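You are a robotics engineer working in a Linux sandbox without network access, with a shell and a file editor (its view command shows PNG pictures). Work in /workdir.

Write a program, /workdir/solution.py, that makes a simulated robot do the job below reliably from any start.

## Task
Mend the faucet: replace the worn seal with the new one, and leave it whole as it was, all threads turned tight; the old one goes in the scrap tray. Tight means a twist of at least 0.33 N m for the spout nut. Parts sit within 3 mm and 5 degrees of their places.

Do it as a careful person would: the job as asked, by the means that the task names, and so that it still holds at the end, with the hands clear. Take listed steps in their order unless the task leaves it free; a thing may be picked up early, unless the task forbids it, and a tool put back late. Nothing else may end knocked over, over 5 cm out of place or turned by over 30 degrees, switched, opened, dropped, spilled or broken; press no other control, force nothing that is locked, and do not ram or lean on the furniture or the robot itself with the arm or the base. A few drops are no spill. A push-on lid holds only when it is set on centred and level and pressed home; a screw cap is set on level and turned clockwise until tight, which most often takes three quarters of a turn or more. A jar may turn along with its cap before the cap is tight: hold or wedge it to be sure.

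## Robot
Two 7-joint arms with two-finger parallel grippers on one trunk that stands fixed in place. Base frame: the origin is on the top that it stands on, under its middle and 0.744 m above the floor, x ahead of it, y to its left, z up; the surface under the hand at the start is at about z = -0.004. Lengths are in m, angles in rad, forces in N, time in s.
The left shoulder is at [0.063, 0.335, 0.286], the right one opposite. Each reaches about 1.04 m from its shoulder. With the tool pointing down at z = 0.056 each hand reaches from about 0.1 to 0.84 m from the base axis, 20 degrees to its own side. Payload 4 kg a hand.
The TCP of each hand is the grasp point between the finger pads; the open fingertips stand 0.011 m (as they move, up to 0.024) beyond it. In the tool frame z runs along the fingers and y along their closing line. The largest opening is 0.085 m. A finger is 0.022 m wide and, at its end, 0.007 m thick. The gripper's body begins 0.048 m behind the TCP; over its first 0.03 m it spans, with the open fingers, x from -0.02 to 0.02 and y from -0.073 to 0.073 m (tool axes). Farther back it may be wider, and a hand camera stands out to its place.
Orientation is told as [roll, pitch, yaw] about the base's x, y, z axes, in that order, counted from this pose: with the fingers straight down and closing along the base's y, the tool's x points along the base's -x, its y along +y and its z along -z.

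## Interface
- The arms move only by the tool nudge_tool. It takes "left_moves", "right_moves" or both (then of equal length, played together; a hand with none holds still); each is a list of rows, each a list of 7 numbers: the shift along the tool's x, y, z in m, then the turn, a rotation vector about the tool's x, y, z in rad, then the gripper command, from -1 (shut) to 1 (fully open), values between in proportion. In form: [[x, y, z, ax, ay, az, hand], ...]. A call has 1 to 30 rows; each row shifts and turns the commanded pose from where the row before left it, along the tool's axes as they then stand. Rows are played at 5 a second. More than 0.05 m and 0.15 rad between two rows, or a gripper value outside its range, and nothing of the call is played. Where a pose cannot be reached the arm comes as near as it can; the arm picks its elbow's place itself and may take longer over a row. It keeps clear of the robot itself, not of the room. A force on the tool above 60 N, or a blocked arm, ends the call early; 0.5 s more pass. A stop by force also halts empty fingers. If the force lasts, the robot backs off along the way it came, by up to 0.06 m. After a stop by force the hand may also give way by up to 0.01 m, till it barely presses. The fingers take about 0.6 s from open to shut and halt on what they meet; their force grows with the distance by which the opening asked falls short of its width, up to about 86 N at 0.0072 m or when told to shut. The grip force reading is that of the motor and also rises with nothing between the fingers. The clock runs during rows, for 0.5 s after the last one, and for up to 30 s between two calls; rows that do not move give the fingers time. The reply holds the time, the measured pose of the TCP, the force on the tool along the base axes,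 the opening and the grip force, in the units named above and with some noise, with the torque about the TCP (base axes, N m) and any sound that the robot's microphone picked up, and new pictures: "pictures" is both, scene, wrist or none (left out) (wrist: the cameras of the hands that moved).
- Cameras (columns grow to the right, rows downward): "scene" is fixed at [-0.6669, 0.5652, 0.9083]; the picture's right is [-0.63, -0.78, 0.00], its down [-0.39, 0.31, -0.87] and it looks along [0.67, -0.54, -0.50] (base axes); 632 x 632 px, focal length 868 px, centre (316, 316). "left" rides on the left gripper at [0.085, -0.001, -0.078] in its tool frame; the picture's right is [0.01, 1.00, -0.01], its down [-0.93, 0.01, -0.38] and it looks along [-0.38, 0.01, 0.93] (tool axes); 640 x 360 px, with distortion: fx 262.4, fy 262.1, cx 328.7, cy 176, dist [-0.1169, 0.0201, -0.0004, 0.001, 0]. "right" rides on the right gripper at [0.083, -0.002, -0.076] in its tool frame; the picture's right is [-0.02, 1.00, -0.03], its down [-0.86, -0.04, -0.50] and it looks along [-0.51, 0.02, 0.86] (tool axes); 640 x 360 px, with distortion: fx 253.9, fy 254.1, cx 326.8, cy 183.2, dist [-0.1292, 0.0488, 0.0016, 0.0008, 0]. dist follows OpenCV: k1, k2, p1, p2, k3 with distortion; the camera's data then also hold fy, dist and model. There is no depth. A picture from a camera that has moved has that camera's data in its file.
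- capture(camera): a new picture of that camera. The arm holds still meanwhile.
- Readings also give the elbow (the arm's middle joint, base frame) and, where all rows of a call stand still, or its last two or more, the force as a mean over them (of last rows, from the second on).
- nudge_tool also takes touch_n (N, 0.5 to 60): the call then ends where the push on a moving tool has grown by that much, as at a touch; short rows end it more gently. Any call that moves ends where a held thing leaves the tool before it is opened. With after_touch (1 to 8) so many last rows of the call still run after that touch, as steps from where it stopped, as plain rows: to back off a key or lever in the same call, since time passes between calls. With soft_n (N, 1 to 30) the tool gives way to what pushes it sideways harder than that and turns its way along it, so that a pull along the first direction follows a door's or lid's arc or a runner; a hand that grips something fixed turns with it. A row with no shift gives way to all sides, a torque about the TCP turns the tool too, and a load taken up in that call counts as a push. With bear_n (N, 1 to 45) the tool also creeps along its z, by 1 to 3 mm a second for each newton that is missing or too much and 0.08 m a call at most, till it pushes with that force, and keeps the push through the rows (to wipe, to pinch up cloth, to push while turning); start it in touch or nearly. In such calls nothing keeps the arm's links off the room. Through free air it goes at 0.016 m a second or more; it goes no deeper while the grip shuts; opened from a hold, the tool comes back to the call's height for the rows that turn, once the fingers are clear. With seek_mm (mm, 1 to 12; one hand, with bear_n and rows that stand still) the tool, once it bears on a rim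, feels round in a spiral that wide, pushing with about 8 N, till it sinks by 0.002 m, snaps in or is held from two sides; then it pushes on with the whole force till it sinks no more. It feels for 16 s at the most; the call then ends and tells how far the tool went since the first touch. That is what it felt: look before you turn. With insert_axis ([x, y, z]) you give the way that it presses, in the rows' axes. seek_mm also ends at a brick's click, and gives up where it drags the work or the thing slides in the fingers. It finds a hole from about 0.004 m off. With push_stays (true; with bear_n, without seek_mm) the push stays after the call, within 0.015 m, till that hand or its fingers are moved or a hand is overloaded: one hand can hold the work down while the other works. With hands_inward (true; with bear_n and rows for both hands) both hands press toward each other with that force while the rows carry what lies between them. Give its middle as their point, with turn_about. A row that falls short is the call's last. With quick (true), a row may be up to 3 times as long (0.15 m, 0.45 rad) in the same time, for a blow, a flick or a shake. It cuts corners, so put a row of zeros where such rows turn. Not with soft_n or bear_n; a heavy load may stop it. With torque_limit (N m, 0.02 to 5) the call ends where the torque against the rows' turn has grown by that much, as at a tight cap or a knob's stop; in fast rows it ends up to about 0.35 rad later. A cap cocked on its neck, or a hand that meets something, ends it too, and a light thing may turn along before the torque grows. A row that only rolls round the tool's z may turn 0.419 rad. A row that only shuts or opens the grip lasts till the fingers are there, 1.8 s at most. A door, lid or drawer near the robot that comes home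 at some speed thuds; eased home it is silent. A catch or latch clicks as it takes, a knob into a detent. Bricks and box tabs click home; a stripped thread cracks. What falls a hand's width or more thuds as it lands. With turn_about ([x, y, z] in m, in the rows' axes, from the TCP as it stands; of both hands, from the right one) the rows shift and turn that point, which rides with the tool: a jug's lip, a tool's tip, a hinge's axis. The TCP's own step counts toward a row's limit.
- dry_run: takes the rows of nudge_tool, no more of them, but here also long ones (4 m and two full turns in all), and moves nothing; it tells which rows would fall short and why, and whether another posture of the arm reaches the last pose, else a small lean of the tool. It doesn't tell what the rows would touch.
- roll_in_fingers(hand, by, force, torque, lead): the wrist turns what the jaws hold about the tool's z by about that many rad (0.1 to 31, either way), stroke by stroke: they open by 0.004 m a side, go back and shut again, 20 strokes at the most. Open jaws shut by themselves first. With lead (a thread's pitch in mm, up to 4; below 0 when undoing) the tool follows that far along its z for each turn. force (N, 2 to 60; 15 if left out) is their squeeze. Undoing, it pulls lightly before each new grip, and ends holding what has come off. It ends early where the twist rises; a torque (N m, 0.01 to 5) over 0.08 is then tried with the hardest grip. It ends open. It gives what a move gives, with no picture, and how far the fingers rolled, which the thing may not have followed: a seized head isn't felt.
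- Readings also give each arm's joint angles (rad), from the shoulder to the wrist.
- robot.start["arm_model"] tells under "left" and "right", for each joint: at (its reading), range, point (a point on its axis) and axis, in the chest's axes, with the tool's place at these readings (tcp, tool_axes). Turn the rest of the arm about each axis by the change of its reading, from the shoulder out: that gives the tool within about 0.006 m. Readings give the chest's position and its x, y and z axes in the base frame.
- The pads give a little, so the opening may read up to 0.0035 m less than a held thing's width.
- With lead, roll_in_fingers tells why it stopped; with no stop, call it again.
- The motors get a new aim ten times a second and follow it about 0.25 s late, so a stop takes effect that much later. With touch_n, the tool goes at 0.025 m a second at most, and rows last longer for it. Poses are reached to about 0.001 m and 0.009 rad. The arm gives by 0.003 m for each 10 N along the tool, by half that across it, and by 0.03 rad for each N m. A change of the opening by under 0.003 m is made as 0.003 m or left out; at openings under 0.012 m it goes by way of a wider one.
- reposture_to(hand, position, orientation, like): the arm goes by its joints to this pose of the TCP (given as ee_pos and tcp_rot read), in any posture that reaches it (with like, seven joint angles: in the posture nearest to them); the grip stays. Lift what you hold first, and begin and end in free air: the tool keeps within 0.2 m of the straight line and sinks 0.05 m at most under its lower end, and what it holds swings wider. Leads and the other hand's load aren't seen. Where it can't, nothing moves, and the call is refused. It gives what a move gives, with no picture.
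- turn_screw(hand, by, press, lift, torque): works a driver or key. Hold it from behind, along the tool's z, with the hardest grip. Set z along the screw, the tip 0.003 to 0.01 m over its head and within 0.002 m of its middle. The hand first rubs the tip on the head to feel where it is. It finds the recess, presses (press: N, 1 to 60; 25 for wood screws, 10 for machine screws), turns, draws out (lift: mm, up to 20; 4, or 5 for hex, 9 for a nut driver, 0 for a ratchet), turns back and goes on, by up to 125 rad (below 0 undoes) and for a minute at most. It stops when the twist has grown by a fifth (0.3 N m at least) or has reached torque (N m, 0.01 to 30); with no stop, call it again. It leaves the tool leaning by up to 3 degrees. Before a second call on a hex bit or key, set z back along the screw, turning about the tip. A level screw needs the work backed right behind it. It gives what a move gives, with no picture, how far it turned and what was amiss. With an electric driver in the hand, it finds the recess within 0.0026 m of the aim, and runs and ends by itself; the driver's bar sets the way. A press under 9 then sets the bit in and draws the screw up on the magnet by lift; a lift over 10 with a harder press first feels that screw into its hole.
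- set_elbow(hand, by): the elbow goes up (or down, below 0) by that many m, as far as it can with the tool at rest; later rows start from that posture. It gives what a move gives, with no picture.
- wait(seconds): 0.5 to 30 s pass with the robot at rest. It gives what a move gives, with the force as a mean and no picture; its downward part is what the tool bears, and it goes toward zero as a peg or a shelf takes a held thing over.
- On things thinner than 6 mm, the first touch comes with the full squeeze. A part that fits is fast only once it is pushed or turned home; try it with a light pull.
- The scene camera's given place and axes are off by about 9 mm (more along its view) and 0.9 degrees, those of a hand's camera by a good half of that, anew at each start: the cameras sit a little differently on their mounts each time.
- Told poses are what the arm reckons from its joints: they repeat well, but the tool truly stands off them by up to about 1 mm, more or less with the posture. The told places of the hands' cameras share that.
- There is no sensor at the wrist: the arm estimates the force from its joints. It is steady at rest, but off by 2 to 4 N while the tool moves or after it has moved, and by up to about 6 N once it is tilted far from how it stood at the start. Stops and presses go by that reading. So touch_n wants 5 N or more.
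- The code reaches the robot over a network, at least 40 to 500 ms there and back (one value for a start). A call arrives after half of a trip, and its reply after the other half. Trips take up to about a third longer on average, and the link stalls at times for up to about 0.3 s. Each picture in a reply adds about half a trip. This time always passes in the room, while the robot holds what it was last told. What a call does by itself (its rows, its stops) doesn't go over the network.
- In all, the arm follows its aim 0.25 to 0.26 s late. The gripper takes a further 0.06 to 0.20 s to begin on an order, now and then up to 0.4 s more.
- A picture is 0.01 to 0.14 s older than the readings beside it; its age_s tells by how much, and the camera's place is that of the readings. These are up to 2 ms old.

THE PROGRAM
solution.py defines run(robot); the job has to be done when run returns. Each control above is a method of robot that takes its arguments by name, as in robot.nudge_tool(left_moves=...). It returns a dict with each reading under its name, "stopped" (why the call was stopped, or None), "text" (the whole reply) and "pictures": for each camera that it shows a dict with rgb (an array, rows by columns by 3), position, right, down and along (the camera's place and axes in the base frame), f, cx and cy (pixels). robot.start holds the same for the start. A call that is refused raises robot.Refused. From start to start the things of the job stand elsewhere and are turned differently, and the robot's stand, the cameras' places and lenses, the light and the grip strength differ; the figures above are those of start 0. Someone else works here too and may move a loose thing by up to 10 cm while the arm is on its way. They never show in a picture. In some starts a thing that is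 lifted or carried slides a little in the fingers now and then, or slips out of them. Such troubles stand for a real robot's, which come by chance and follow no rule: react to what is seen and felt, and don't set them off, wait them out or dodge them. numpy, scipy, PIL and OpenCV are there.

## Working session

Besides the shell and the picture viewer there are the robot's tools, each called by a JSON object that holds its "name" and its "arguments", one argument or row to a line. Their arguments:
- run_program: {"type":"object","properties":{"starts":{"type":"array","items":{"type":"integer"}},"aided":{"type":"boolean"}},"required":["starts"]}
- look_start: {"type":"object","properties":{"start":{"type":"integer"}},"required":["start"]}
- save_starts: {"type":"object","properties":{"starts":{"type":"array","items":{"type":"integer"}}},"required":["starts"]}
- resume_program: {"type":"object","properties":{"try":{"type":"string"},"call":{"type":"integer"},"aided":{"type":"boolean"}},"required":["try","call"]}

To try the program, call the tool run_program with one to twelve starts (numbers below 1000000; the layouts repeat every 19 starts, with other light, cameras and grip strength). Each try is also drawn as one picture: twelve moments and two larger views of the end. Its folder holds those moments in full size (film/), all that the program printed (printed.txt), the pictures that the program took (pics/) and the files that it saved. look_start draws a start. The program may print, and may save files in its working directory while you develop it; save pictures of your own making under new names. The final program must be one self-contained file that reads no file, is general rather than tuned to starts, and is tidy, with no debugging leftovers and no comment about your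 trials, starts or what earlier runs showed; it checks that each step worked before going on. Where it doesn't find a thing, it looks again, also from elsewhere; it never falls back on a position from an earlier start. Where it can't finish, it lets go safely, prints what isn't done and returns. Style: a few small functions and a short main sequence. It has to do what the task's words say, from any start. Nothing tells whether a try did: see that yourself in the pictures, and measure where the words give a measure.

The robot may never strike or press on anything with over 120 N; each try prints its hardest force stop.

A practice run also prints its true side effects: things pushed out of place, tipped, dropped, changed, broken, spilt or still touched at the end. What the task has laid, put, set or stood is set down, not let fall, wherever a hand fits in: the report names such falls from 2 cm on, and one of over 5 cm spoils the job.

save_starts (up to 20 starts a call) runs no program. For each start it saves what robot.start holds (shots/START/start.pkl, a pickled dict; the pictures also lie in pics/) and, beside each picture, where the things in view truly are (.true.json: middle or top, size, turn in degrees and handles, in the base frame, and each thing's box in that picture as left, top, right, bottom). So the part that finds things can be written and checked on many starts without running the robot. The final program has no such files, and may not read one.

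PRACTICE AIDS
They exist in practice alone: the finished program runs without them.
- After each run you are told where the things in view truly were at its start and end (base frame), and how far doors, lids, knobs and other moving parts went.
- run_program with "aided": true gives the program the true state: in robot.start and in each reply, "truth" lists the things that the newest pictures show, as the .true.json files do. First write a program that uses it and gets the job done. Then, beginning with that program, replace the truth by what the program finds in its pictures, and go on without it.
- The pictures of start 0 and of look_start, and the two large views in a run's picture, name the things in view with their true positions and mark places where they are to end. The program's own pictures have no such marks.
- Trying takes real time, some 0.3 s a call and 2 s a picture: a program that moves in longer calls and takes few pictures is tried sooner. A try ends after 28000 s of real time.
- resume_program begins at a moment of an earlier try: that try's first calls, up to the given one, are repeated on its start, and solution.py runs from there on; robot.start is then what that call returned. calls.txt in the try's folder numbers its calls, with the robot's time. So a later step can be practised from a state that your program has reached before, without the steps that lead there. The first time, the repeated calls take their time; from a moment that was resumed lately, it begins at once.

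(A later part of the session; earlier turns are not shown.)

```bash
cd /workdir && cat src/p2_view.py src/p3_find.py src/p4_room.py
```

```text
# ---------------------------------------------------------------- pictures

class View:
    """A hand camera's picture and where it was taken from."""

    def __init__(self, hand, picture):
        self.hand, self.rgb = hand, picture['rgb'].astype(np.float32)
        self.focal = np.array([picture['f'], picture.get('fy', picture['f'])])
        self.middle = np.array([picture['cx'], picture['cy']])
        self.lens = picture.get('dist', np.zeros(5))
        self.told = np.array(picture['position']), np.column_stack([picture[k] for k in ('right', 'down', 'along')])

    def camera(self):
        place, axes = self.told
        return place + axes @ self.hand.mount[:3], axes @ Rotation.from_rotvec(self.hand.mount[3:]).as_matrix()

    def project(self, points):
        """Pixels of points; far outside the picture for points that the lens does not take in."""
        place, axes = self.camera()
        x, y, z = np.moveaxis((points - place) @ axes, -1, 0)
        x, y = x / np.maximum(z, 1e-4), y / np.maximum(z, 1e-4)
        k1, k2, p1, p2, k3 = self.lens
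        r2 = x * x + y * y
        gain = 1 + r2 * (k1 + r2 * (k2 + r2 * k3)) + 2 * (p1 * y + p2 * x)
        pixels = np.stack([x * gain + p2 * r2, y * gain + p1 * r2], -1) * self.focal + self.middle
        seen = (r2 < 6) & (1 + r2 * (3 * k1 + r2 * (5 * k2 + 7 * r2 * k3)) > 0.2)
        return np.where(seen[..., None], pixels, -9999)

    def sample(self, points, image=None):
        """The picture's values at a grid of points, NaN outside the picture."""
        pixels = self.project(points).astype(np.float32)
        return cv2.remap(self.rgb if image is None else image, pixels, None, cv2.INTER_LINEAR, borderValue=[np.nan] * 4)


def level_grid(centre, half, step):
    """A square of points round centre; the first index runs along x, the second along y."""
    ticks = np.arange(-round(half / step), round(half / step) + 1) * step
    return centre + np.stack([*np.meshgrid(ticks, ticks, indexing='ij'), np.zeros((len(ticks),) * 2)], -1)


def tint(rgb):
    """Log ratios of red and of blue to green, which shading hardly changes."""
    logs = np.log(rgb + 8)
    return logs[..., ::2] - logs[..., 1:2]


def disc(outer, inner=-1.0):
    """A round or ring-shaped mask, radii in cells."""
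    ticks = np.arange(-int(outer), int(outer) + 1)
    radius = np.hypot(ticks, ticks[:, None])
    return ((radius <= outer) & (radius > inner)).astype(np.uint8)


def blur(image, cells):
    return cv2.GaussianBlur(image, (0, 0), cells)


def peak(score):
    return np.unravel_index(np.nanargmax(score), score.shape)


def best_places(grid, votes):
    for _ in range(3):
        place = grid[peak(votes)]
        best_places.votes = votes.max()
        yield place
        votes[apart(grid, place) < 0.05] = 0


# ---------------------------------------------------------------- finding the faucet

def dot_likeness(view, grid, step):
    """How much each point of a level grid looks like the lever's red dot on its grey hub."""
    red, blue = np.moveaxis(np.nan_to_num(tint(view.sample(grid))), -1, 0)
    coloured = blur(np.maximum(red, np.abs(blue) - 0.1), 0.0015 / step)
    return blur(red, 0.0015 / step) - cv2.dilate(coloured, disc(0.009 / step, 0.007 / step))


def dot_candidates(views):
    """Places where most pictures agree on a red dot at the lever's height, best first."""
    grid = level_grid(at_height(BENCH, 0.192), 0.5, 0.0015)
    votes = sum(blur(cv2.dilate(dot_likeness(v, grid, 0.0015).clip(0.1, 0.4) - 0.1, disc(10)), 5) for v in views)
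    return best_places(grid, votes)


def red_dot(view, near, reach):
    """Where a picture shows the red dot, level with a point and within reach of it, or None."""
    grid = level_grid(near, reach + 0.01, 0.0005)
    likeness = dot_likeness(view, grid, 0.0005) * (apart(grid, near) < reach)
    if likeness.max() < 0.15:
        return None
    centre = grid[peak(likeness)]
    for _ in range(2):
        patch = level_grid(centre, 0.007, 0.00025)
        rgb = view.sample(patch)
        red = rgb[..., 0] - rgb[..., 1]
        red -= np.median(red[disc(28, 23) > 0])
        weight = (red / np.median(red[disc(28, 8) < disc(28)]) - 0.2).clip(0, 0.6) * disc(28)
        if not weight.sum() > 0:
            return None
        centre = np.tensordot(weight, patch) / weight.sum()
    return centre


def calibrate(views, dot, reach):
    """Fits the dot's place and the cameras' true seats on the hands; gives the dot and the views that agree."""
    seen = [(view, view.project(place)) for view in views if (place := red_dot(view, dot, reach)) is not None]
    hands = list(dict.fromkeys(view.hand for view in views))

    def misses(x):
        for hand, mount in zip(hands, x[3:].reshape(-1, 6)):
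            hand.mount = mount * ([0.004] * 3 + [0.007] * 3)
        return [(view.project(dot + 0.02 * x[:3]) - pixel) / 0.5 for view, pixel in seen]

    fit = optimize.least_squares(lambda x: np.concatenate([np.arcsinh(np.ravel(misses(x)) / 2) * 2, x]), np.zeros(3 + 6 * len(hands)))
    calibrate.m = misses(fit.x)
    return dot + 0.02 * fit.x[:3], [view for (view, _), miss in zip(seen, misses(fit.x)) if np.linalg.norm(miss) < 5]


def rod_likeness(view, roots, ends, radius):
    """How clearly the picture shows both sides of each of some straight rods."""
    line = roots[:, None] + (ends - roots)[:, None] * np.linspace(0, 1, 24)[:, None]
    across = np.cross((ends - roots)[:, None], line - view.camera()[0])
    across /= np.linalg.norm(across, axis=-1, keepdims=True)
    sides = []
    for side in across, -across:
        step = view.sample(line + (radius + 0.001) * side) - view.sample(line + (radius - 0.001) * side)
        sides.append(np.linalg.norm(step.reshape(len(line), 3, 8, 3).mean(2), axis=-1))
    return np.nan_to_num((sides[0] * sides[1]) ** 0.25).mean(1)


def rod_bearing(views, dot, rod, scale=0.97):
    """The direction in which the lever or the spout leaves the faucet's axis."""
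    (near, low), (far, high), radius = rod
    bearings = np.arange(0, 360, 0.25) * DEG
    out = np.array([heading(b) for b in bearings])
    roots, ends = (dot + scale * (r * out + z * UP) for r, z in ((near, low), (far, high)))
    score = ndimage.gaussian_filter1d(sum(rod_likeness(v, roots, ends, scale * radius) for v in views), 4, mode='wrap')
    rod_bearing.score = score
    return bearings[score.argmax()]


# ---------------------------------------------------------------- free space

def bench_colour(views):
    """The commonest warm colour in one camera's pictures of the bench."""
    rgb = np.concatenate([v.sample(level_grid(0.7 * BENCH, 0.3, 0.006), blur(v.rgb, 1.5)).reshape(-1, 3) for v in views])
    rgb = rgb[np.isfinite(rgb[:, 0])]
    tints = tint(rgb)
    counts, reds, blues = np.histogram2d(*tints[tints @ [1, -1] > 0.12].T, bins=120, range=[[-0.6, 0.6], [-0.9, 0.3]])
    i, j = peak(blur(counts, 2))
    rgb = rgb[np.linalg.norm(tints - [reds[i], blues[j]], axis=1) < 0.06]
    return np.median(rgb / (rgb[:, 1:2] + 1), axis=0) * (np.median(rgb[:, 1]) + 1)


def bare_bench(view):
    """1 where the picture shows a wide, smooth stretch of the bench's colour."""
    smooth = blur(view.rgb, 1.2)
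    light = np.log((smooth[..., 1] + 8) / (view.hand.bench[1] + 8))
    alike = (np.linalg.norm(tint(smooth) - tint(view.hand.bench), axis=-1) < 0.1) & (np.abs(light + 0.1) < 0.7)
    even = cv2.morphologyEx(light, cv2.MORPH_GRADIENT, disc(2)) < 0.2
    _, labels, stats, _ = cv2.connectedComponentsWithStats(cv2.erode((alike & even).astype(np.uint8), disc(1.5)))
    return ((labels > 0) & (stats[labels, cv2.CC_STAT_AREA] > 5000)).astype(np.float32)


class Room:
    """What is in the way: the bulk that no line of sight to the bench has cut through, and known things as round-topped posts."""

    def __init__(self, views, known):
        self.cells = np.stack(np.mgrid[-0.3:1.0:CELL, -0.9:0.9:CELL, 0:0.305:CELL], -1)
        self.known = known(self.cells)
        self.bulk = np.ones_like(self.known)
        self.posts = {}
        floors = self.carve(views)
        agreed = (floors > 0.9).sum(0) >= np.maximum(3, 0.4 * np.isfinite(floors).sum(0))
        self.bare = ndimage.distance_transform_edt(agreed) * CELL

    def carve(self, views):
        """Clears the lines of sight of some pictures; gives what each shows of the bare bench."""
        floors = []
        for view in views:
            bare = view.sample(self.cells.reshape(len(self.cells), -1, 3), bare_bench(view)).reshape(self.bulk.shape)
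            self.bulk &= ~(bare > 0.9)
            floors.append(bare[..., 0])
        for level in range(1, self.bulk.shape[2]):
            below = self.bulk[..., level - 1]
            self.bulk[..., level] &= below if level % 2 else ndimage.binary_dilation(below)
        self.measure()
        return np.array(floors)

    def measure(self):
        solid = self.bulk | self.known
        self.space = (ndimage.distance_transform_edt(~solid) - ndimage.distance_transform_edt(solid)) * CELL

    def clear_above(self, place, radius):
        self.bulk[(apart(self.cells, place) < radius) & (self.cells[..., 2] > place[2])] = False
        self.measure()

    def reserve(self, place, radius):
        self.bare = np.minimum(self.bare, apart(self.cells[..., 0, :], place) - radius)

    def gaps(self, points, ignoring=()):
        """How much room there is round each point."""
        flat = points.reshape(-1, 3)
        room = ndimage.map_coordinates(self.space, ((flat - self.cells[0, 0, 0]) / CELL).T, order=1, mode='nearest')
        over = flat[:, 2] - self.cells[0, 0, -1, 2]
        room = np.where(over > 0, np.hypot(room.clip(0), over), room)
        for name, (tops, radii) in self.posts.items():
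            if name not in ignoring:
                tops = np.array(tops)
                distance = np.hypot(cdist(flat[:, :2], tops[:, :2]), (flat[:, 2:] - tops[:, 2]).clip(0))
                room = np.minimum(room, (distance - radii).min(1))
        return room.reshape(points.shape[:-1])
```

```bash
cd /workdir && cat src/p5_parts.py
```

```text
# ---------------------------------------------------------------- finding loose things

def mean_over(image, mask):
    return cv2.filter2D(image, -1, mask / mask.sum())


def rim_likeness(rgb, step, rims):
    """How clearly each point of a picture on a level grid is the middle of round edges with these radii."""
    along_x, along_y = np.gradient(blur(np.log(rgb + 20), 0.0005 / step), step, axis=(0, 1))
    edges = np.nan_to_num(((along_x + 1j * along_y) ** 2).sum(-1))
    edges /= np.abs(edges) ** 0.75 + 1
    spokes = level_grid(0, 0.03, step) @ [1, 1j, 0]
    bands = [np.exp(-((np.abs(spokes) - radius) / 0.001) ** 2) for radius in rims]
    fits = [signal.fftconvolve(edges, band / band.sum() * np.exp(-2j * np.angle(spokes)), 'same').real.clip(0) for band in bands]
    return np.prod(fits, axis=0) ** (1 / len(rims)) / 25


def ring_likeness(rgb, step, rims, blues):
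    """The likeness of two rims that have the right colour between them."""
    blue = mean_over(np.nan_to_num(tint(rgb)[..., 1]), disc(rims[1] / step, rims[0] / step))
    return rim_likeness(rgb, step, rims) * (blues[0] < blue) * (blue < blues[1])


def ring_middle(view, near, reach, rims, rises=(0,)):
    """The likeliest middle of level round edges, within reach of a point and at one of some heights over it."""
    grids = np.array([level_grid(near + rise * UP, 0.04, 0.0003) for rise in rises])
    score = np.array([rim_likeness(view.sample(grid), 0.0003, rims) for grid in grids]) * (apart(grids, near) < reach)
    ring_middle.score = score.max()
    return grids[peak(score)]


def red_rectangles(view):
    """Middles and long directions of the tray-sized red patches in a picture."""
    grid = level_grid(BENCH + 0.015 * UP, 0.66, 0.003)
    mask = cv2.morphologyEx((tint(view.sample(grid))[..., 0] > RED).astype(np.uint8), cv2.MORPH_CLOSE, disc(2))
    for contour in cv2.findContours(mask, cv2.RETR_EXTERNAL, cv2.CHAIN_APPROX_SIMPLE)[0]:
        (column, row), sides, angle = cv2.minAreaRect(contour)
        short, long = 0.003 * np.sort(sides)
        if 0.06 < short < 0.115 and 0.08 < long < 0.14 and cv2.contourArea(cv2.convexHull(contour)) > 0.84 * np.prod(sides):
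            yield grid[round(row), round(column)], (90 * (sides[0] > sides[1]) - angle) * DEG


def find_tray(views):
    """The middle and long direction of the red rectangle that most pictures agree on, or None."""
    seen = np.array([[*place, angle] for view in views for place, angle in red_rectangles(view)])
    if not len(seen):
        return None
    seen = seen[max(cdist(seen[:, :2], seen[:, :2]) < 0.015, key=sum)]
    return np.median(seen[:, :3], axis=0), np.angle(np.exp(2j * seen[:, 3]).sum()) / 2


def blue_rings(views):
    """Places where most pictures agree on a blue ring on the bench, best first."""
    grid = level_grid(BENCH + 0.004 * UP, 0.66, 0.002)
    votes = 0
    for view in views:
        blue = (tint(view.sample(grid)) @ [-1, 1] > 0.45).astype(np.float32)
        hole, band, round_it = (mean_over(blue, mask) for mask in (disc(5), disc(13, 9), disc(20, 17)))
        votes += cv2.dilate((band - hole - round_it).clip(0) ** 2, disc(3))
    return best_places(grid, blur(votes, 2))
```

```bash
cd /workdir && cat src/p6_job.py
```

```text
# ---------------------------------------------------------------- getting to know the site

class Site:
    """What is known of the bench and the faucet, and which hand does what."""

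    def __init__(self, robot):
        readings = dict(robot.start)
        self.hand, self.helper = self.hands = [Hand(robot, name, readings) for name in ('right', 'left')]
        self.views = [View(hand, robot.start['pictures'][hand.name]) for hand in self.hands]
        self.places = {}  # of the parts that lie about: place and yaw by name
        self.yaws = {}  # of the hand for each part on the faucet
        self.tried = []  # places where a missing part has been looked for
        self.strokes = 0  # through which the nut stayed on its thread
        self.room = self.foot = self.facing = self.scale = None

    def on_axis(self, height):
        return self.foot + self.scale * height * UP

    def in_slab(self, points):
        return (np.abs((points - self.foot) @ attitude(self.facing)) < SLAB).all(-1)

    def note_place(self, part, place, yaw=0.0):
        self.places[part.name] = place, yaw
        self.room.posts[part.name] = [place, place + (0.05 if part.lean else 0) * heading(yaw)], 0.03

    def margin(self, hand, p, R, ignoring=()):
        """How far a hand keeps from things and from its joints' ends at one or many places."""
        ease = np.minimum(hand.ease(p, R), hand.ease(p + 0.14 * UP, R))
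        gap = (self.room.gaps(p[..., None, :] + HAND_BALLS[:, :3] @ R.T, ignoring) - HAND_BALLS[:, 3]).min(-1)
        return np.minimum(gap, np.where(ease > 0, 0.15 * ease, ease - 1)) + 0.005 * ease

    def roomiest(self, hand, poses, ignoring=()):
        return max(poses, key=lambda pose: self.margin(hand, *pose, ignoring))

    def access(self, hand, part, places):
        """The margin of the best grasp of a part at one or many places."""
        return np.max([self.margin(hand, *grasp(part, places, yaw, part.lean), [part.name]) for yaw in YAWS], axis=0)

    def free_spot(self, radius, *uses):
        """A bare place on the bench, near the faucet, where each of some hands can hold its part."""
        bare = self.room.bare > radius
        spots = self.room.cells[bare, 0] + self.foot[2] * UP
        if not len(spots):
            raise Trouble('no bare place was found on the bench')
        margins = [self.room.bare[bare] - radius, self.room.gaps(spots) - radius, *(self.access(*use, spots) for use in uses)]
        return spots[(np.min(margins, axis=0).clip(max=0.035) - 0.04 * apart(spots, self.foot)).argmax()]

    def make_way(self, hand):
        """Sends the other hand aside."""
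        for other in self.hands:
            if other is not hand and apart(other.p, other.aside[0]) > 0.01:
                other.travel(*other.aside)


def grasp(part, place, yaw, lean=0.0):
    """The hand's pose when it holds a part that rests at a place, level or tipped."""
    R = attitude(yaw, part.pitch + lean)
    return place + np.sin(lean) * part.width / 2 * UP - R @ part.hold, R


def descend(site, hand, poses, height, ignoring=()):
    """Comes down to a height over the roomiest of some poses, feeling the way where room is short; gives that pose's place."""
    p, R = site.roomiest(hand, poses, ignoring)
    hand.travel(p + height * UP, R, warily=site.margin(hand, p + height * UP, R, ignoring) < 0.012)
    return p


def survey(site):
    """Pictures of the bench from both hands, and a try of how hard they grip."""
    for hand in site.hands:
        hand.jaws(0)
        hand.strength = np.clip(hand.read('finger_force'), 35, 90)
        hand.jaws(0.02)
        hand.unwind()
        site.views.append(hand.look())
    for hand in site.hands:
        for x, y, z in (0.55, 0.22, 0.42), (0.24, 0.12, 0.45):
            hand.travel(np.array([x, y * hand.side, z]), attitude(-hand.side * 90 * DEG), None)
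            site.views.append(hand.look())
        hand.travel(*hand.aside, None)
        hand.bench = bench_colour([view for view in site.views if view.hand is hand])


def look_round(hand, place):
    """Pictures of the bench round a place, from high up and from all sides."""
    views = []
    for yaw in bearing(place - hand.shoulder) + np.linspace(-135, 135, 4) * DEG:
        out = place - 0.08 * heading(yaw) - hand.shoulder
        p = hand.shoulder + np.clip(apart(out, 0), 0.33, 0.5) * heading(np.clip(bearing(out), -1.2, 1.2))
        hand.travel(at_height(p, HIGH), attitude(yaw + bearing(p - hand.shoulder) - bearing(place - hand.shoulder)))
        views.append(hand.look())
    return views


def circle(site, hand, dot):
    """Close pictures of the faucet's top from all round."""
    site.make_way(hand)
    stances = [(0, (0.05, -0.07, 0.09)), (25, (0, 0.05, 0.14)), (-25, (0.03, 0, 0.1)),
               (0, (0.03, 0.08, 0.08)), (25, (0, 0, 0.09)), (0, (0.01, 0, 0.06))]
    views = []
    for k, turn in enumerate(np.linspace(-130, 130, 6) * DEG):
        for pitch, offset in stances[k:] + stances[:k]:
            R = attitude(bearing(hand.shoulder - dot) - hand.side * turn, pitch * DEG)
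            if hand.ease(dot - R @ offset, R) > 0.05:
                hand.travel(dot - R @ offset, R, None if views else HIGH)
                views.append(hand.look())
                break
    return views


def find_faucet(site):
    """Finds the red dot on the faucet's axis and the ways that lever and spout point; the hand on the spout's side helps."""
    for dot in dot_candidates(site.views):
        dot, _ = calibrate(site.views, dot, 0.03)
        close = circle(site, site.helper, dot) + circle(site, site.hand, dot)
        site.views += close
        dot, agreeing = calibrate(site.views, dot, 0.02)
        if sum(view in agreeing for view in close) > len(close) / 2:
            site.facing, spout = rod_bearing(site.views, dot, HANDLE), rod_bearing(site.views, dot, TUBE)
            site.yaws = {LEVER: site.facing, SPOUT: spout}
            site.helper, site.hand = sorted(site.hands, key=lambda hand: abs(wrap(bearing(hand.shoulder - dot) - spout)))
            return dot
    raise Trouble('the faucet was not found')


def map_bench(site, dot):
    """Finds the new seal and maps what stands on the bench."""
    site.make_way(site.hand)
    site.views += look_round(site.hand, next(blue_rings(site.views)))
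    seal, foot = at_height(next(blue_rings(site.views)), 0), at_height(dot, 0)
    site.foot = foot
    site.room = room = Room(site.views, site.in_slab)
    lever, spout = heading(site.facing), heading(site.yaws[SPOUT])
    for out in 0, 0.04 * lever, 0.06 * spout, 0.12 * spout:
        room.clear_above(foot + out + 0.045 * UP, 0.075)
    room.posts['arms'] = [at_height(hand.shoulder, 0.6) for hand in site.hands], 0.07
    room.posts['column'] = [foot + 0.17 * UP], 0.035
    room.posts[SPOUT.name] = [foot + out * spout + 0.12 * UP for out in (0.06, 0.11, 0.15)], 0.035
    room.posts[LEVER.name] = [foot + 0.06 * lever + 0.19 * UP], 0.03
    room.clear_above(seal - CELL * UP, 0.04)
    site.note_place(NEW_SEAL, seal)


def feel_bench(site, dot):
    """Feels the bench's height, which with the dot's height tells the faucet's size."""
    hand = site.hand
    site.make_way(hand)
    spot = site.free_spot(0.04, (hand, RING))
    descend(site, hand, [grasp(RING, spot, yaw) for yaw in YAWS], 0.035)
    site.foot[2] = hand.sink(0, step=0.002, slack=0.04) - fingertip(hand.read('finger_gap'))
    site.scale = (dot[2] - site.foot[2]) / DOT_Z
    site.places[NEW_SEAL.name][0][2] = site.foot[2]
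    if abs(site.foot[2]) > 0.02:
        raise Trouble('the bench was not felt where it was seen')


# ---------------------------------------------------------------- looking for parts

def likeness(site, view, part, grid, step):
    """How much each point of a grid on the bench looks like the place under a part's top."""
    if part is LEVER:
        return 3 * dot_likeness(view, grid + site.scale * TIPPED_DOT_Z * UP, step).clip(0)
    return ring_likeness(view.sample(grid + site.scale * part.height * UP), step, site.scale * np.array(part.rims), part.blues)


def note_sighting(site, views, part, spot):
    yaw = rod_bearing(views, spot + site.scale * TIPPED_DOT_Z * UP, TIPPED_HANDLE) if part is LEVER else 0.0
    site.note_place(part, spot - site.scale * part.height * np.sin(part.lean) * heading(yaw), yaw)


def spot_of(site, part):
    """The place on the bench under the middle of a part's top."""
    place, yaw = site.places[part.name]
    return place + site.scale * part.height * np.sin(part.lean) * heading(yaw)


def sight(site, hand, part):
    """Takes a close look at where a part should lie; tells whether it is there, and notes its exact place."""
    view, spot = hand.look(), spot_of(site, part)
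    grid = level_grid(spot, 0.05, 0.0005)
    score = likeness(site, view, part, grid, 0.0005) * (apart(grid, spot) < 0.02)
    best = peak(blur(score, 2))
    if seen := score[best] > 0.43 and apart(grid[best], spot) < 0.016:
        note_sighting(site, [view], part, grid[best])
    return seen


def search(site, hand, part):
    """Notes the likeliest place of a missing part, on the bench or on the faucet's slab, that has not been tried."""
    if part is SPOUT:
        raise Trouble('the spout was lost')
    views = look_round(hand, site.places.get(part.name, [site.foot])[0])
    site.room.carve(views)
    grid = level_grid(at_height(BENCH, site.foot[2]), 0.66, 0.0015)
    grid[site.in_slab(grid), 2] += site.scale * SLAB[2]
    votes = sum(cv2.dilate(likeness(site, view, part, grid, 0.0015).clip(0, 1), disc(2)) ** 2 for view in views)
    for other in [site.foot, *site.tried, *(place for name, (place, _) in site.places.items() if name != part.name)]:
        votes[apart(grid, other) < 0.012] = 0
    note_sighting(site, views, part, grid[peak(blur(votes, 1))])


# ---------------------------------------------------------------- taking parts

def straddle(site, hand, part, p, spare=0.02):
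    """Lowers the open fingers round a part; tells whether they got all the way down."""
    hand.jaws(site.scale * part.width + spare)
    hand.line(at_height(p, min(hand.p[2], p[2] + 0.03)))
    return hand.sink(p[2], 10, 0.004, 0.003) < 0.004


def check_hold(site, hand, part):
    if hand.read('finger_force') < 1.5 or part.force and abs(hand.read('finger_gap') - site.scale * part.width) > 0.004:
        raise Astray(f'the {part.name} is not in the fingers')


def grip(site, hand, part):
    hand.jaws(site.scale * part.width - (0.0085 * part.force / hand.strength or 0.01))
    check_hold(site, hand, part)
    hand.load = part


def cradle(hand, gap, detour):
    """Sets the fingers to a gap at which a seal is held, yet slides on the column; they need a run-up for each try."""
    for _ in range(5):
        if abs(hand.jaws(gap) - gap) < 0.00055:
            return
        hand.jaws(gap + detour)
    hand.jaws(gap)


def tamp(site, hand, seal, p):
    """Pushes a seal down onto its seat with the fingertips, which also tells that it is there."""
    hand.jaws(0.83 * site.scale * seal.width)
    short = hand.sink(p[2] - 0.003, 7, 0.005, 0.018)
    hand.line(hand.p + 0.005 * UP)
    if not 0.005 < short < 0.018:
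        raise Astray(f'the {seal.name} is not on its seat')


def over_faucet(site, hand, part):
    """Brings the hand over the faucet's stem; gives its place when the part is on its seat."""
    if part not in site.yaws:
        poses = [grasp(part, site.on_axis(part.seat), yaw) for yaw in YAWS]
        site.yaws[part] = angles(site.roomiest(hand, poses, ['column', SPOUT.name, NEW_SEAL.name])[1])[0]
    hand.travel(*grasp(part, site.on_axis(OVER_STEM + 0.035), site.yaws[part]))
    return grasp(part, site.on_axis(part.seat), site.yaws[part])[0]


def lift_off(site, hand, part):
    """Draws a held part up over the stem. The robot may take a light hold for a loss, so the check comes at the top."""
    start, top = hand.p, grasp(part, site.on_axis(OVER_STEM + 0.005), 0)[0][2]
    for z, step in (start[2] + 0.024, 0.004), (top, 0.007), (top, 0.007):
        with suppress(Astray):
            hand.line(at_height(start, z), step)
    grip(site, hand, part)


def pull_off(site, hand, part):
    """Takes a pushed-on or loose part off the faucet."""
    p = over_faucet(site, hand, part)
    if part.force:
        straddle(site, hand, part, p, 0.05 if part is SPOUT else 0.018)
        grip(site, hand, part)
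    else:
        tamp(site, hand, part, p)
        straddle(site, hand, part, p, 0.01)
        pinched = hand.jaws(0.89 * site.scale * part.width)
        hand.jaws(pinched + 0.007)
        cradle(hand, pinched + 0.00075, 0.007)
        hand.load = part
    lift_off(site, hand, part)


def hover(site, hand, part):
    """Brings the open hand over a part that lies about."""
    place, yaw = site.places[part.name]
    descend(site, hand, [grasp(part, place, yaw, part.lean) for yaw in ([yaw] if part.lean else YAWS)], 0.06, [part.name])


def pick_up(site, hand, part):
    """Picks a part up after a close look, from a second side if the first does not show it."""
    hand.jaws(0.085)
    site.tried.append(spot := spot_of(site, part))
    if site.access(hand, part, spot) < -0.05:
        raise Astray(f'the {part.name} is out of reach')
    hover(site, hand, part)
    if not sight(site, hand, part):
        descend(site, hand, [(spot + 0.13 * UP, attitude(angles(hand.R)[0] + turn)) for turn in YAWS[9:28]], 0)
        if not sight(site, hand, part):
            raise Astray(f'the {part.name} was not found')
        hover(site, hand, part)
    site.tried.clear()
    place, yaw = site.places[part.name]
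    p, R = grasp(part, place, yaw if part.lean else angles(hand.R)[0], part.lean)
    hand.travel(p + 0.04 * UP, R, None)
    if not straddle(site, hand, part, p):
        raise Astray(f'the {part.name} is not between the fingers')
    grip(site, hand, part)
    hand.line(hand.p + 0.04 * UP)


def pitched(part, pitch):
    """The part as it is held with the hand at another pitch."""
    return part._replace(pitch=pitch, hold=(-0.0155 * np.sin(pitch), 0, max(part.hold[2], 0.0232)))


def lay_out(site, hand, part):
    """Moves a part into the open, with either hand at any pitch, unless this hand can get at it."""
    place, _ = site.places[part.name]
    uses = [(arm, pitched(part, pitch * DEG - part.lean)) for pitch in (0, -18, 18, -35, 35) for arm in site.hands if not arm.load]
    arm, hold = max(uses, key=lambda use: min(site.access(*use, place), 0.015))
    if site.access(hand, part, place) < min(0.004, site.access(arm, hold, place)):
        move(site, arm, hold, partial(lay_aside, later=[(hand, part)]))
        site.make_way(hand)


def keep_room(site, hand, part):
    """Keeps other parts from being laid where the hand will be when it picks this one up."""
    p, R = site.roomiest(hand, [grasp(part, spot_of(site, part), yaw) for yaw in YAWS], [part.name])
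    for *centre, radius in HAND_BALLS[HAND_BALLS[:, 2] > -0.1]:
        site.room.reserve(p + R @ centre, radius)


def take(site, hand, part):
    if part.name in site.places:
        lay_out(site, hand, part)
        pick_up(site, hand, part)
    elif part is NUT:
        unscrew(site, hand)
    else:
        pull_off(site, hand, part)
    site.places.pop(part.name, None)
    site.room.posts.pop(part.name, None)


# ---------------------------------------------------------------- putting parts

def let_go(site, hand, part, rise, spare=0.012):
    hand.jaws(site.scale * part.width + spare)
    hand.load = None
    hand.line(hand.p + rise * UP)


def lay_aside(site, hand, part, later=()):
    """Sets a held part down on a bare place of the bench; it is let go only once the bench bears it."""
    for _ in range(3):
        spot = site.free_spot(0.07 if part.lean else 0.04, (hand, part), *later)
        p = descend(site, hand, [grasp(part, spot, yaw, part.lean) for yaw in YAWS], 0.035)
        short = hand.sink(p[2] - 0.007)
        check_hold(site, hand, part)
        if 0.002 < short < 0.021:
            let_go(site, hand, part, 0.06)
            return site.note_place(part, spot, angles(hand.R)[0])
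        site.room.reserve(spot, 0.04)
    raise Trouble(f'no place was found for the {part.name}')


def hold_aside(site, hand, part):
    hand.travel(*hand.aside)
    check_hold(site, hand, part)


def scrap(site, hand, seal):
    """Lays the worn seal in the tray, with the fingers opening along its length."""
    tray, floor = find_tray(site.views), site.foot
    for _ in range(4):
        if tray:
            floor = at_height(tray[0], site.foot[2] + 0.003)
            site.room.clear_above(floor + 0.02 * UP, 0.055)
            yaws = tray[1] + YAWS[np.abs(np.sin(YAWS)) > 0.75]
            p = descend(site, hand, [grasp(seal, floor + 0.02 * UP, yaw, lean * DEG) for yaw in yaws for lean in (14, 24)], 0.07)
            if (tray := find_tray([hand.look()])) and apart(tray[0], floor) < 0.015:
                break
        tray = find_tray(look_round(hand, floor))
    else:
        raise Trouble('the scrap tray was not found')
    hand.line(p + at_height(tray[0] - floor, 0.02))
    short = hand.sink(p[2] - 0.024, slack=0.018)
    check_hold(site, hand, seal)
    if short > 0.018:
        raise Trouble('the worn seal does not go into the scrap tray')
    let_go(site, hand, seal, 0.06, 0.005)
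    site.note_place(seal, floor := at_height(tray[0], floor[2]))
    if not 0.4 < np.mean(tint(hand.look().sample(level_grid(floor, 0.034, 0.002)))[..., 0] > RED) < 0.92:
        raise Astray('the worn seal is not in the scrap tray')


def slip_on(site, hand, seal):
    """Slides the new seal down the column, and eases the hold where it binds."""
    site.yaws[seal] = site.yaws[WORN_SEAL]
    p = over_faucet(site, hand, seal)
    hand.line(p + site.scale * 0.112 * UP)
    cradle(hand, 0.933 * site.scale * seal.width, -0.006)
    for _ in range(5):
        if hand.sink(p[2], 7, 0.004, 1) < 0.006:
            break
        if hand.read('finger_force') > 8:
            cradle(hand, hand.read('finger_gap') + 0.0005, -0.006)
    let_go(site, hand, seal, 0.018)
    tamp(site, hand, seal, p)


def hub_top(site, view, bottom):
    """Where a picture shows the top of the spout's hub, whose underside should be at a place."""
    return ring_middle(view, bottom + site.scale * 0.053 * UP, 0.014, site.scale * np.array(SPOUT.rims), np.arange(-0.01, 0.0141, 0.001))


def aim_spout(site, hand, bottom, goal):
    """Sights down the bore of the spout, which may have slid in the fingers, and brings it upright with its underside at a goal."""
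    view, (p, R), yaw = hand.look(), hand.measured(), site.yaws[SPOUT]
    top = hub_top(site, view, bottom)
    bottom = ring_middle(view, top - site.scale * 0.053 * UP, 0.011, [site.scale * SPOUT.rims[0]])
    upright = attitude(yaw, angles(R)[1] - (top - bottom) @ heading(yaw) / SPOUT.height)
    hand.travel(goal - upright @ R.T @ (bottom - p), upright, None)


def fit_spout(site, hand, spout):
    """Lowers the spout by sight. It would turn in the fingers before a catch is felt, so a look tells that it is on the column."""
    over_faucet(site, hand, spout)
    way = [site.on_axis(height) for height in (OVER_STEM + 0.035, OVER_STEM + 0.005, OVER_STEM, OVER_STEM - 0.01, 0.143)]
    for _ in range(4):
        for bottom, goal in zip(way, way[1:-1]):
            aim_spout(site, hand, bottom, goal)
        check_hold(site, hand, spout)
        hold = hand.p - way[-2]
        hand.sink((way[-1] + hold)[2], 6, 0.002, 0.012)
        if hub_top(site, hand.look(), way[-1])[2] < site.on_axis(0.2)[2]:
            break
        hand.line(way[0] + hold)
    else:
        raise Trouble('the spout does not go onto the column')
    if hand.sink((site.on_axis(spout.seat - 0.002) + hold)[2], 6, slack=0.015) > 0.015:
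        raise Trouble('the spout does not go down')
    let_go(site, hand, spout, 0.045)


def lower_onto(site, hand, part, proud=0.0):
    """Lowers a held part down the faucet's axis until it rests that much over its seat; feels for the way where it catches."""
    p = over_faucet(site, hand, part)
    hand.line(p + site.scale * (OVER_STEM - part.seat) * UP)
    for attempt, allowed in enumerate((0.016, 0.021, 0.024)):
        if attempt:
            hand.play([(hand.p, hand.R)] * 3, bear_n=10, seek_mm=5)
            hand.p, hand.R = hand.measured()
        short = hand.sink(p[2] + proud - 0.012, slack=1)
        check_hold(site, hand, part)
        if 0.002 < short < allowed:
            return
    rise_clear(site, hand)
    lay_aside(site, hand, part)
    raise Astray(f'the {part.name} did not come to rest on its seat')


def put_on(site, hand, part):
    lower_onto(site, hand, part)
    let_go(site, hand, part, 0.045)


def press_on(site, hand, part):
    """Sets a push fit on and presses it home with the fingertips."""
    hand.heard = ''
    put_on(site, hand, part)
    top = site.on_axis(part.seat + part.height) + fingertip(hand.jaws(sum(part.rims) - 0.007)) * UP
    hand.line(top + 0.02 * UP)
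    for force in 46, 54:
        hand.sink(top[2] - 0.035, force, 0.0015, 1)
        hand.line(hand.p + 0.01 * UP)
        if 'snap' in hand.heard:
            return
    if hand.sink(top[2]) > 0.003:
        raise Astray(f'the {part.name} is not home')


def fit_lever(site, hand, lever):
    """Presses the lever on and checks that it points as it did."""
    site.yaws[lever] = site.facing
    press_on(site, hand, lever)
    dot = site.on_axis(DOT_Z)
    site.yaws[lever] = rod_bearing(circle(site, hand, dot), dot, HANDLE)
    if abs(wrap(site.yaws[lever] - site.facing)) > 2.5 * DEG:
        raise Astray('the lever sits askew')


# ---------------------------------------------------------------- the nut

def full_stroke(site):
    """The yaws between which the hand can turn over the faucet."""
    return bearing(site.foot - site.hand.shoulder) + np.array([42, 318]) * DEG


def short_stroke(site):
    """The yaws between which the hand's camera stays away from the spout."""
    first, last = full_stroke(site)
    over = first + (site.yaws[SPOUT] + np.pi - first + 42 * DEG) % (2 * np.pi) - 42 * DEG
    return max((first, over - 65 * DEG), (over + 65 * DEG, last), key=np.diff)


def turn_nut(hand, angle):
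    if stop := hand.play(hand.helix(angle, hand.p - angle * LEAD * UP)):
        raise Trouble(stop)


def new_grip(site, hand, angle, rise):
    """Lets go of the nut, which has risen that far from its seat, and takes it again with the hand turned."""
    hand.jaws(site.scale * NUT.width + 0.011)
    hand.fly(hand.helix(angle, grasp(NUT, site.on_axis(NUT.seat) + rise * UP, 0)[0]))
    grip(site, hand, NUT)


def comes_along(hand):
    """Tugs lightly at what is held."""
    start, before = hand.p, hand.measured()[0]
    hand.play(hand.straight(start + 0.005 * UP, 0.003))
    free = hand.measured()[0][2] - before[2] > 0.003
    if not free:
        hand.play([(start, hand.R)])
    return free


def unscrew(site, hand):
    """Turns the nut off its thread and counts the strokes."""
    site.yaws[NUT], last = full_stroke(site)
    stroke = last - site.yaws[NUT]
    straddle(site, hand, NUT, over_faucet(site, hand, NUT) + site.strokes * stroke * LEAD * UP, 0.012)
    grip(site, hand, NUT)
    while site.strokes < 20:
        turn_nut(hand, -stroke)
        if comes_along(hand):
            return lift_off(site, hand, NUT)
        site.strokes += 1
        new_grip(site, hand, stroke, site.strokes * stroke * LEAD)
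    raise Trouble('the spout nut does not come off')


def steady_spout(site, helper):
    """The helping hand keeps the spout pointing as it did, since the nut drags it along."""
    yaw = site.yaws[SPOUT]
    p = site.on_axis(0.146) + site.scale * 0.125 * heading(yaw)
    poses = [(p, attitude(yaw + np.pi, pitch * DEG, roll * DEG)) for pitch in (-20, -30) for roll in (0, -15, 15)]
    helper.jaws(0.06)
    helper.travel(p + 0.045 * UP, site.roomiest(helper, poses, ['column'])[1])
    straddle(site, helper, SPOUT, p, 0.04)
    helper.jaws(site.scale * SPOUT.width + 0.001)


def tighten(site, hand):
    """Turns the nut step by step until the twist is twice what is asked, since it is only read roughly."""
    left = stroke = np.ptp(short_stroke(site))
    torque = 0
    for _ in range(150):
        angle = 0.25 if torque < 0.25 else 0.08
        if angle > left:
            new_grip(site, hand, left - stroke, 0.001)
            left = stroke
        turn_nut(hand, angle)
        left -= angle
        torque = hand.read('ft_torque')[2]
        if torque > 0.7:
            return
    raise Trouble('the spout nut does not get tight')


def screw_on(site, hand, nut):
    """Sets the nut on its thread, lets it settle, runs it down and tightens it."""
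    site.yaws[nut], last = full_stroke(site)
    stroke = last - site.yaws[nut]
    lower_onto(site, hand, nut, 0.0095)
    for left in range(site.strokes + 1, 2, -1):
        new_grip(site, hand, -stroke, left * stroke * LEAD)
        hand.play([(hand.p - 0.001 * UP, hand.R)])
        turn_nut(hand, stroke)
    new_grip(site, hand, site.yaws[nut] - short_stroke(site)[1], 0.002)
    steady_spout(site, site.helper)
    tighten(site, hand)
    let_go(site, hand, nut, 0.07)
    let_go(site, site.helper, SPOUT, 0.05)
    site.make_way(hand)


# ---------------------------------------------------------------- the job

def rise_clear(site, hand):
    """Draws a hand that is at the faucet straight up over its top."""
    if site.scale and apart(hand.p, site.foot) < 0.1 and hand.p[2] < 0.24:
        hand.line(at_height(hand.p, 0.24), 0.02)


def recover(site, hand, part, was_held):
    """Finds out where a part has got to. One lost over the stem most likely slid down the faucet, so that is tried first."""
    place = at_height(hand.p + hand.R @ part.hold, site.foot[2])
    if hand.load and apart(place, site.foot) > 0.02:
        site.note_place(part, place)
    let_go(site, hand, part, 0.01, 0.018)
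    rise_clear(site, hand)
    if part.name in site.places or not was_held:
        search(site, hand, part)


def move(site, hand, part, put):
    """Takes a part from where it is and puts it somewhere; if it goes astray, it is looked for and taken again."""
    for _ in range(7):
        site.make_way(hand)
        taken = False
        try:
            if not hand.load:
                take(site, hand, part)
            taken = True
            put(site, hand, part)
            return rise_clear(site, hand)
        except Astray:
            recover(site, hand, part, taken or hand.load)
    raise Trouble(f'the {part.name} has gone astray')


def give_up(site, hand):
    """Sets down what a hand holds, unless the faucet bears it, and takes the hand out of the way."""
    if hand.load:
        underside = hand.p + hand.R @ hand.load.hold
        if apart(underside, site.foot) > 0.02 or underside[2] > site.on_axis(OVER_STEM - 0.012)[2]:
            lay_aside(site, hand, hand.load)
    hand.jaws(hand.read('finger_gap') + 0.012)
    rise_clear(site, hand)
    hand.travel(*hand.aside)


def mend(site):
    survey(site)
    dot = find_faucet(site)
    map_bench(site, dot)
    feel_bench(site, dot)
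    hand, helper = site.hand, site.helper
    nearer = min(site.hands, key=lambda arm: apart(arm.shoulder, dot))  # a stretched arm is too weak for the push fits
    keep_room(site, hand, NEW_SEAL)
    move(site, nearer, LEVER, lay_aside)
    move(site, nearer, DOME, lay_aside)
    lay_out(site, hand, NEW_SEAL)
    keep_room(site, hand, NEW_SEAL)
    move(site, hand, NUT, lay_aside)
    move(site, hand, RING, lay_aside)
    move(site, helper, SPOUT, hold_aside)
    move(site, hand, WORN_SEAL, scrap)
    move(site, hand, NEW_SEAL, slip_on)
    move(site, helper, SPOUT, fit_spout)
    move(site, hand, RING, put_on)
    move(site, hand, NUT, screw_on)
    move(site, nearer, DOME, press_on)
    move(site, nearer, LEVER, fit_lever)
    nearer.travel(*nearer.aside)


def run(robot):
    site = Site(robot)
    try:
        mend(site)
    except (Trouble, robot.Refused) as trouble:
        for hand in sorted(site.hands, key=lambda hand: -apart(hand.p, hand.aside[0])):
            with suppress(Trouble, robot.Refused):
                give_up(site, hand)
        print(f'The faucet is not mended: {trouble}. Parts that are off it: {", ".join(site.places) or "none"}.')
```

```bash
cd /workdir && cat dev/dbg.py dev/build.sh dev/ed.py dev/ds.py; cat dev/lg.sh; cat dev/events.py
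```

```text
# ================= development wrapper =================
import pickle, inspect, traceback, time
np.set_printoptions(precision=3, suppress=True, linewidth=200)
def f1(v, k=1, n=1): return '[' + ' '.join(f'{x*k:.{n}f}' for x in v) + ']'
class Spy:
    def __init__(s, robot):
        s.robot, s.start, s.Refused = robot, robot.start, robot.Refused
        s.out = open('log.txt', 'w'); s.n = 0; s.T = {}; s.pics = []; s.calls = []; s.last = robot.start; s.site = None
        s.truth(robot.start); s.T0 = dict(s.T)
        for h in 'right', 'left':
            if h in (robot.start.get('pictures') or {}): s.keep(h, robot.start, 'start')
    def log(s, *a): print(*a, file=s.out, flush=True)
    def pose(s, h): return np.array(s.last[h + '_ee_pos']), attitude(*np.array(s.last[h + '_tcp_rot'])[::-1])
    def keep(s, h, r, tag):
        s.pics.append(dict(tag=tag, n=s.n, hand=h, pic=r['pictures'][h], pose=s.pose(h), gap=s.last[h + '_finger_gap'], truth=list(s.T.values())))
    def truth(s, r):
        for t in r.get('truth') or []:
            if 'centre' not in t or 'tile' in t['name']: continue
            o = s.T.get(t['name']); s.T[t['name']] = t
            c = np.array(t['centre'])
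            if o is None or np.abs(c - o['centre']).max() > 0.0003 or t.get('tilt') != o.get('tilt') or t.get('yaw') != o.get('yaw'):
                h = min(('left', 'right'), key=lambda h: np.linalg.norm(s.pose(h)[0] - c)); p, R = s.pose(h)
                s.log('        *', t['name'], f1(c, 1e3, 0), 'yaw', t.get('yaw'), 'tilt', t.get('tilt'), *(('in', h[0], f1(R.T @ (c - p), 1e3)) if np.linalg.norm(c - p) < 0.07 else ()))
    def __getattr__(s, name):
        def call(**kw):
            fr = inspect.currentframe().f_back; names = []; part = ''
            while fr and fr.f_code.co_name not in ('run', 'mend'):
                names.append(fr.f_code.co_name)
                if hasattr(fr.f_locals.get('part'), 'name'): part = part or fr.f_locals['part'].name.replace('worn seal', 'worn').split()[-1]
                fr = fr.f_back
            tag = '/'.join(n for n in names[::-1] if n not in ('play', 'fly', '<lambda>', 'move', 'take', 'experiment')) + (':' + part if part else '')
            s.n += 1
            try: r = getattr(s.robot, name)(**kw)
            except Exception as e:
                s.log(s.n, tag, 'EXC', repr(e)); raise
            if name == 'capture':
                s.log(s.n, tag, 'pic', len(s.pics)); s.truth(r); s.keep(kw['camera'], r, tag) if kw['camera'] != 'scene' else 0; return r
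            if name == 'dry_run': return r
            s.last = r
            h = kw.get('hand') or ('left' if 'left_moves' in kw else 'right')
            H = [x for x in s.site.hands if x.name == h][0]; p, R = s.pose(h)
            opts = {k: v for k, v in kw.items() if not k.endswith('_moves') and name == 'nudge_tool'}
            ex = {k: v for k, v in r.items() if not k.startswith(('left_', 'right_', 'chest', 'stopped', 'left joints', 'right joints')) and k not in ('t', 'text', 'pictures', 'truth', 'arm_model')}
            s.calls.append(dict(n=s.n, tag=tag, name=name, hand=h, kw=kw, reply={k: v for k, v in r.items() if k != 'pictures'}, belief=(H.p, H.R)))
            s.log(s.n, f"t={r['t']} {tag} {h[0]} p={f1(p,1e3)} a={f1(angles(R),1/DEG,0)} e={f1(p-H.p,1e3)} er={f1(Rotation.from_matrix(R@H.R.T).as_rotvec(),1e3,0)} F={f1(r[h+'_force'],1,0)} Tz={r[h+'_ft_torque'][2]:.2f} g={r[h+'_finger_gap']*1e3:.1f}/{H.opening*1e3:.1f} ff={r[h+'_finger_force']:.1f}",
                  'q=' + f1(r[h + '_joint angles']) if 'travel' in tag else '', ('STOP ' + r['stopped'][:150]) if r['stopped'] else '', ex or '')
            s.truth(r)
            return r
        return call
    def verdict(s):
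        T, T0 = s.T, s.T0
        if not T0: return
        out = []
        for n in 'faucet lever', 'trim dome', 'spout nut', 'slip ring', 'spout', 'new seal':
            o = T0.get('worn seal' if n == 'new seal' else n)
            if o is None or n not in T: continue
            d = np.array(T[n]['centre']) - o['centre']
            out.append(f"{n.split()[-1]} {np.linalg.norm(d)*1e3:.0f}" + (f"/{(T[n]['yaw']-o['yaw']+90)%180-90:.0f}d" if n in ('faucet lever', 'spout') else ''))
        print(f"t={s.last['t']}", *out)
_init = Site.__init__
def _spied(self, robot):
    SPY.site = self; _init(self, robot)
Site.__init__ = _spied
_roomiest = Site.roomiest
def _logged(self, hand, poses, *a, **k):
    p, R = _roomiest(self, hand, poses, *a, **k)
    SPY.log('   roomiest', f1(p, 1e3, 0), f1(angles(R), 1 / DEG, 0), 'margin %.3f ease %.2f' % (self.margin(hand, p, R, *a), hand.ease(p, R)))
    return p, R
Site.roomiest = _logged
_recover = recover
def recover(site, hand, part, *a):
    import sys
    print(f'[{SPY.n}] astray {part.name}:', str(sys.exc_info()[1])[:60]); SPY.log('   ASTRAY', part.name, sys.exc_info()[1])
    _recover(site, hand, part, *a)
_note = note_sighting
def note_sighting(site, views, part, spot):
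    _note(site, views, part, spot); p, yaw = site.places[part.name]; t = SPY.T.get(part.name)
    c = p + (0.039 * site.scale * heading(yaw) if part is LEVER else 0)
    SPY.log('   sighted', part.name, len(views), f1(p, 1e3), f'{yaw/DEG:.1f}', *(('err', f1((c - t['centre'])[:2], 1e3)) if t else ()))
_run = run
def run(robot):
    global SPY
    SPY = Spy(robot)
    try: (globals().get('experiment') or _run)(SPY)
    except Exception: print(traceback.format_exc()[-900:])
    SPY.verdict()
    site = SPY.site
    state = dict(foot=site.foot, scale=site.scale, yaws={k.name: v for k, v in site.yaws.items()}, mounts={h.name: h.mount for h in site.hands}, bench={h.name: getattr(h, 'bench', None) for h in site.hands}, work=site.hand.name)
    SPY.log('state', state)
    pickle.dump(SPY.pics, open('views.pkl', 'wb')); pickle.dump(dict(calls=SPY.calls, state=state, T0=SPY.T0), open('calls.pkl', 'wb'))
_rm = ring_middle
def ring_middle(view, near, *a):
    c = _rm(view, near, *a); site = SPY.site; t = SPY.T.get('spout'); ex = ()
    if t:
        s = site.scale; out = heading(t['yaw'] * DEG); out = out * np.sign(out @ heading(site.yaws[SPOUT])); th = t['tilt'] * DEG
        ax = np.cos(th) * UP + np.sin(th) * out; o = np.cos(th) * out - np.sin(th) * UP
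        tb = np.array(t['centre']) - s * 0.0735 * o - s * (0.1135 - 0.074) * ax
        ex = 'true', f1(tb + (s * 0.056 * ax if len(a) > 2 else 0) - site.foot, 1e3), t['tilt']
    SPY.log('   ring', 'top' if len(a) > 2 else 'bot', f1(c - site.foot, 1e3), 'moved', f1(c - near, 1e3), '%.2f' % ring_middle.score, *ex)
    return c
#!/bin/bash
# usage: dev/build.sh [extra files]  -> solution.py with the logging wrapper
cd /workdir && cat src/p*.py dev/dbg.py "$@" > solution.py && python3 -m py_compile solution.py && wc -l solution.py
def sub(path, a, b, new):
    s = open(path).read()
    i = s.index(a); j = s.index(b, i) if b else len(s)
    open(path, 'w').write(s[:i] + new + s[j:])
def rep(path, old, new, n=1):
    s = open(path).read()
    assert old in s, old
    open(path, 'w').write(s.replace(old, new) if n == 0 else s.replace(old, new, n))
B, HD, VW, F, RM, FP, J = ('/workdir/src/' + n for n in ('p0_base.py', 'p1_hand.py', 'p2_view.py', 'p3_find.py', 'p4_room.py', 'p5_parts.py', 'p6_job.py'))
import pickle, glob, types, sys, re
import numpy as np
np.set_printoptions(precision=3, suppress=True, linewidth=200)
for f in sorted(glob.glob('/workdir/src/p*.py')): exec(compile(open(f).read(), f, 'exec'))
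def fake(name, pose=None, q=None):
    rd = {name + '_ee_pos': [0.3, 0, 0.4], name + '_tcp_rot': [0, 0, 0], name + '_joint angles': [0] * 7, name + '_finger_gap': 0.085}
    return Hand(None, name, rd)
def load(f):
    raw = pickle.load(open(f, 'rb'))
    H = {n: fake(n) for n in ('left', 'right')}
    V = []; T = {}
    for r in raw:
        h = H[r['hand']]
        h.readings[h.name + '_ee_pos'] = r['pose'][0]; h.readings[h.name + '_tcp_rot'] = angles(r['pose'][1])[::-1]
        h.readings[h.name + '_finger_gap'] = r.get('gap', 0.085)
        v = View(h, r['pic']); v.tag = r['tag']; v.raw = r; v.pose = r['pose']; v.truth = {t['name']: t for t in r['truth'] or []}
        V.append(v)
        for t in r['truth'] or []: T.setdefault(t['name'] + ('' if 'centre' in t else ' top'), t)
    return V, T, H
def surveys(*pats):
    for f in sorted(sum((glob.glob(f'/workdir/runs/{p}*/views.pkl') for p in pats or ['01[56]']), [])):
        n = int(re.search(r'start(\d+)', f).group(1))
        if n != 72: yield (n, *load(f))
def mont(ims, nc, out):
    ims = [np.nan_to_num(i).clip(0, 255).astype(np.uint8) for i in ims]
    ims = [np.dstack([i] * 3) if i.ndim == 2 else i for i in ims]
    while len(ims) % nc: ims.append(ims[0] * 0)
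    cv2.imwrite(out, np.vstack([np.hstack(ims[i:i + nc]) for i in range(0, len(ims), nc)])[..., ::-1])
def label(im, s):
    im = np.ascontiguousarray(np.nan_to_num(im).clip(0, 255).astype(np.uint8)); cv2.putText(im, str(s), (2, 11), 0, 0.4, (255, 255, 0)); return im
def facts(T):
    c = np.array(T['worn seal']['centre']); z0 = T['leaflet']['foot_top_z'][0]
    s = (T['faucet lever']['foot_top_z'][1] - z0) / 0.216
    return at_height(c, z0 + 0.2015 * s), z0, s

def runs(*pats):
    """full runs: number, views, start truth, hands (calibrated), state"""
    for f in sorted(sum((glob.glob(f'/workdir/runs/{p}*/calls.pkl') for p in pats), [])):
        V, T, H = load(f.replace('calls.pkl', 'views.pkl')); st = pickle.load(open(f, 'rb'))['state']
        for n in H: H[n].mount = st['mounts'][n]; H[n].bench = st['bench'][n]
        yield int(re.search(r'start(\d+)', f).group(1)), V, T, H, st
#!/bin/bash
# lg.sh RUNDIR from to  : compact log between call numbers
awk -v a=$2 -v b=$3 '/^[0-9]+ /{n=$1} n>=a&&n<=b' /workdir/runs/$1/log.txt | grep -v tile | sed -E 's/ er=\[[^]]*\]//; s/ t=[0-9.]+//; s/STOP stopped in (row [0-9]+) \([a-z]+ hand\): the held thing[^{]*/LEFT \1 /; s/STOP stopped in (row [0-9]+) \([a-z]+ hand\): the force on the tool changed by as much as was asked.*(\{.*\})?$/TOUCH/; s/^ +\*/   */; s/\.0 / /g; s/ +$//' | awk '/^   \*/{printf " %s",$0;next}{printf "\n%s",$0}' | sed 's/  */ /g' | cut -c1-${4:-260}; echo
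# events.py RUNPREFIX : in-hand slides, slips and things moved by others
exec(open('/workdir/dev/ds.py').read())
for f in sorted(sum((glob.glob(f'/workdir/runs/{p}*/calls.pkl') for p in sys.argv[1:]), [])):
    D = pickle.load(open(f, 'rb')); T = dict(D['T0']); held = {}; out = []
    for c in D['calls']:
        r = c['reply']
        P = {h: (np.array(r[h + '_ee_pos']), attitude(*np.array(r[h + '_tcp_rot'])[::-1])) for h in ('left', 'right')}
        if 'seek_mm' in c['kw']: out.append(f"{c['n']} seek")
        if r['stopped'] and 'left the tool' in r['stopped']: out.append(f"{c['n']} LEFT {c['tag'][-22:]}")
        for t in r.get('truth') or []:
            if 'centre' not in t or 'tile' in t['name']: continue
            n = t['name']; x = np.array(t['centre']); o = T.get(n, t); T[n] = t
            h = min(P, key=lambda h: np.linalg.norm(P[h][0] - x)); rel = P[h][1].T @ (x - P[h][0])
            yaw = (t['yaw'] - angles(P[h][1])[0] / DEG + 90) % 180 - 90
            if np.linalg.norm(rel) < 0.045 and r[h + '_finger_force'] > 1 and not any(k in c['tag'] for k in ('tighten', 'turn_nut', 'new_grip', 'comes')):
                if n in held and (np.linalg.norm(rel - held[n][0]) > 0.0024) and np.linalg.norm(x - o['centre']) > 0.001:
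                    out.append(f"{c['n']} slid {n.split()[-1]} {np.round((rel - held[n][0]) * 1e3).astype(int)} yaw{yaw - held[n][1]:.0f} tilt{t['tilt']} {c['tag'].split('/')[-1].split(':')[0]}")
                held[n] = rel, yaw
            else:
                if n not in held and np.linalg.norm(x - o['centre']) > 0.0045 and n != 'leaflet' and np.linalg.norm(rel) > 0.03: out.append(f"{c['n']} MOVED {n} {np.round((x - o['centre']) * 1e3).astype(int)} yaw{t['yaw'] - o['yaw']:.0f} {c['tag'][-28:]} dist {np.linalg.norm(rel):.2f}")
                held.pop(n, None)
    print(f.split('/')[-2], ' | '.join(out))
```

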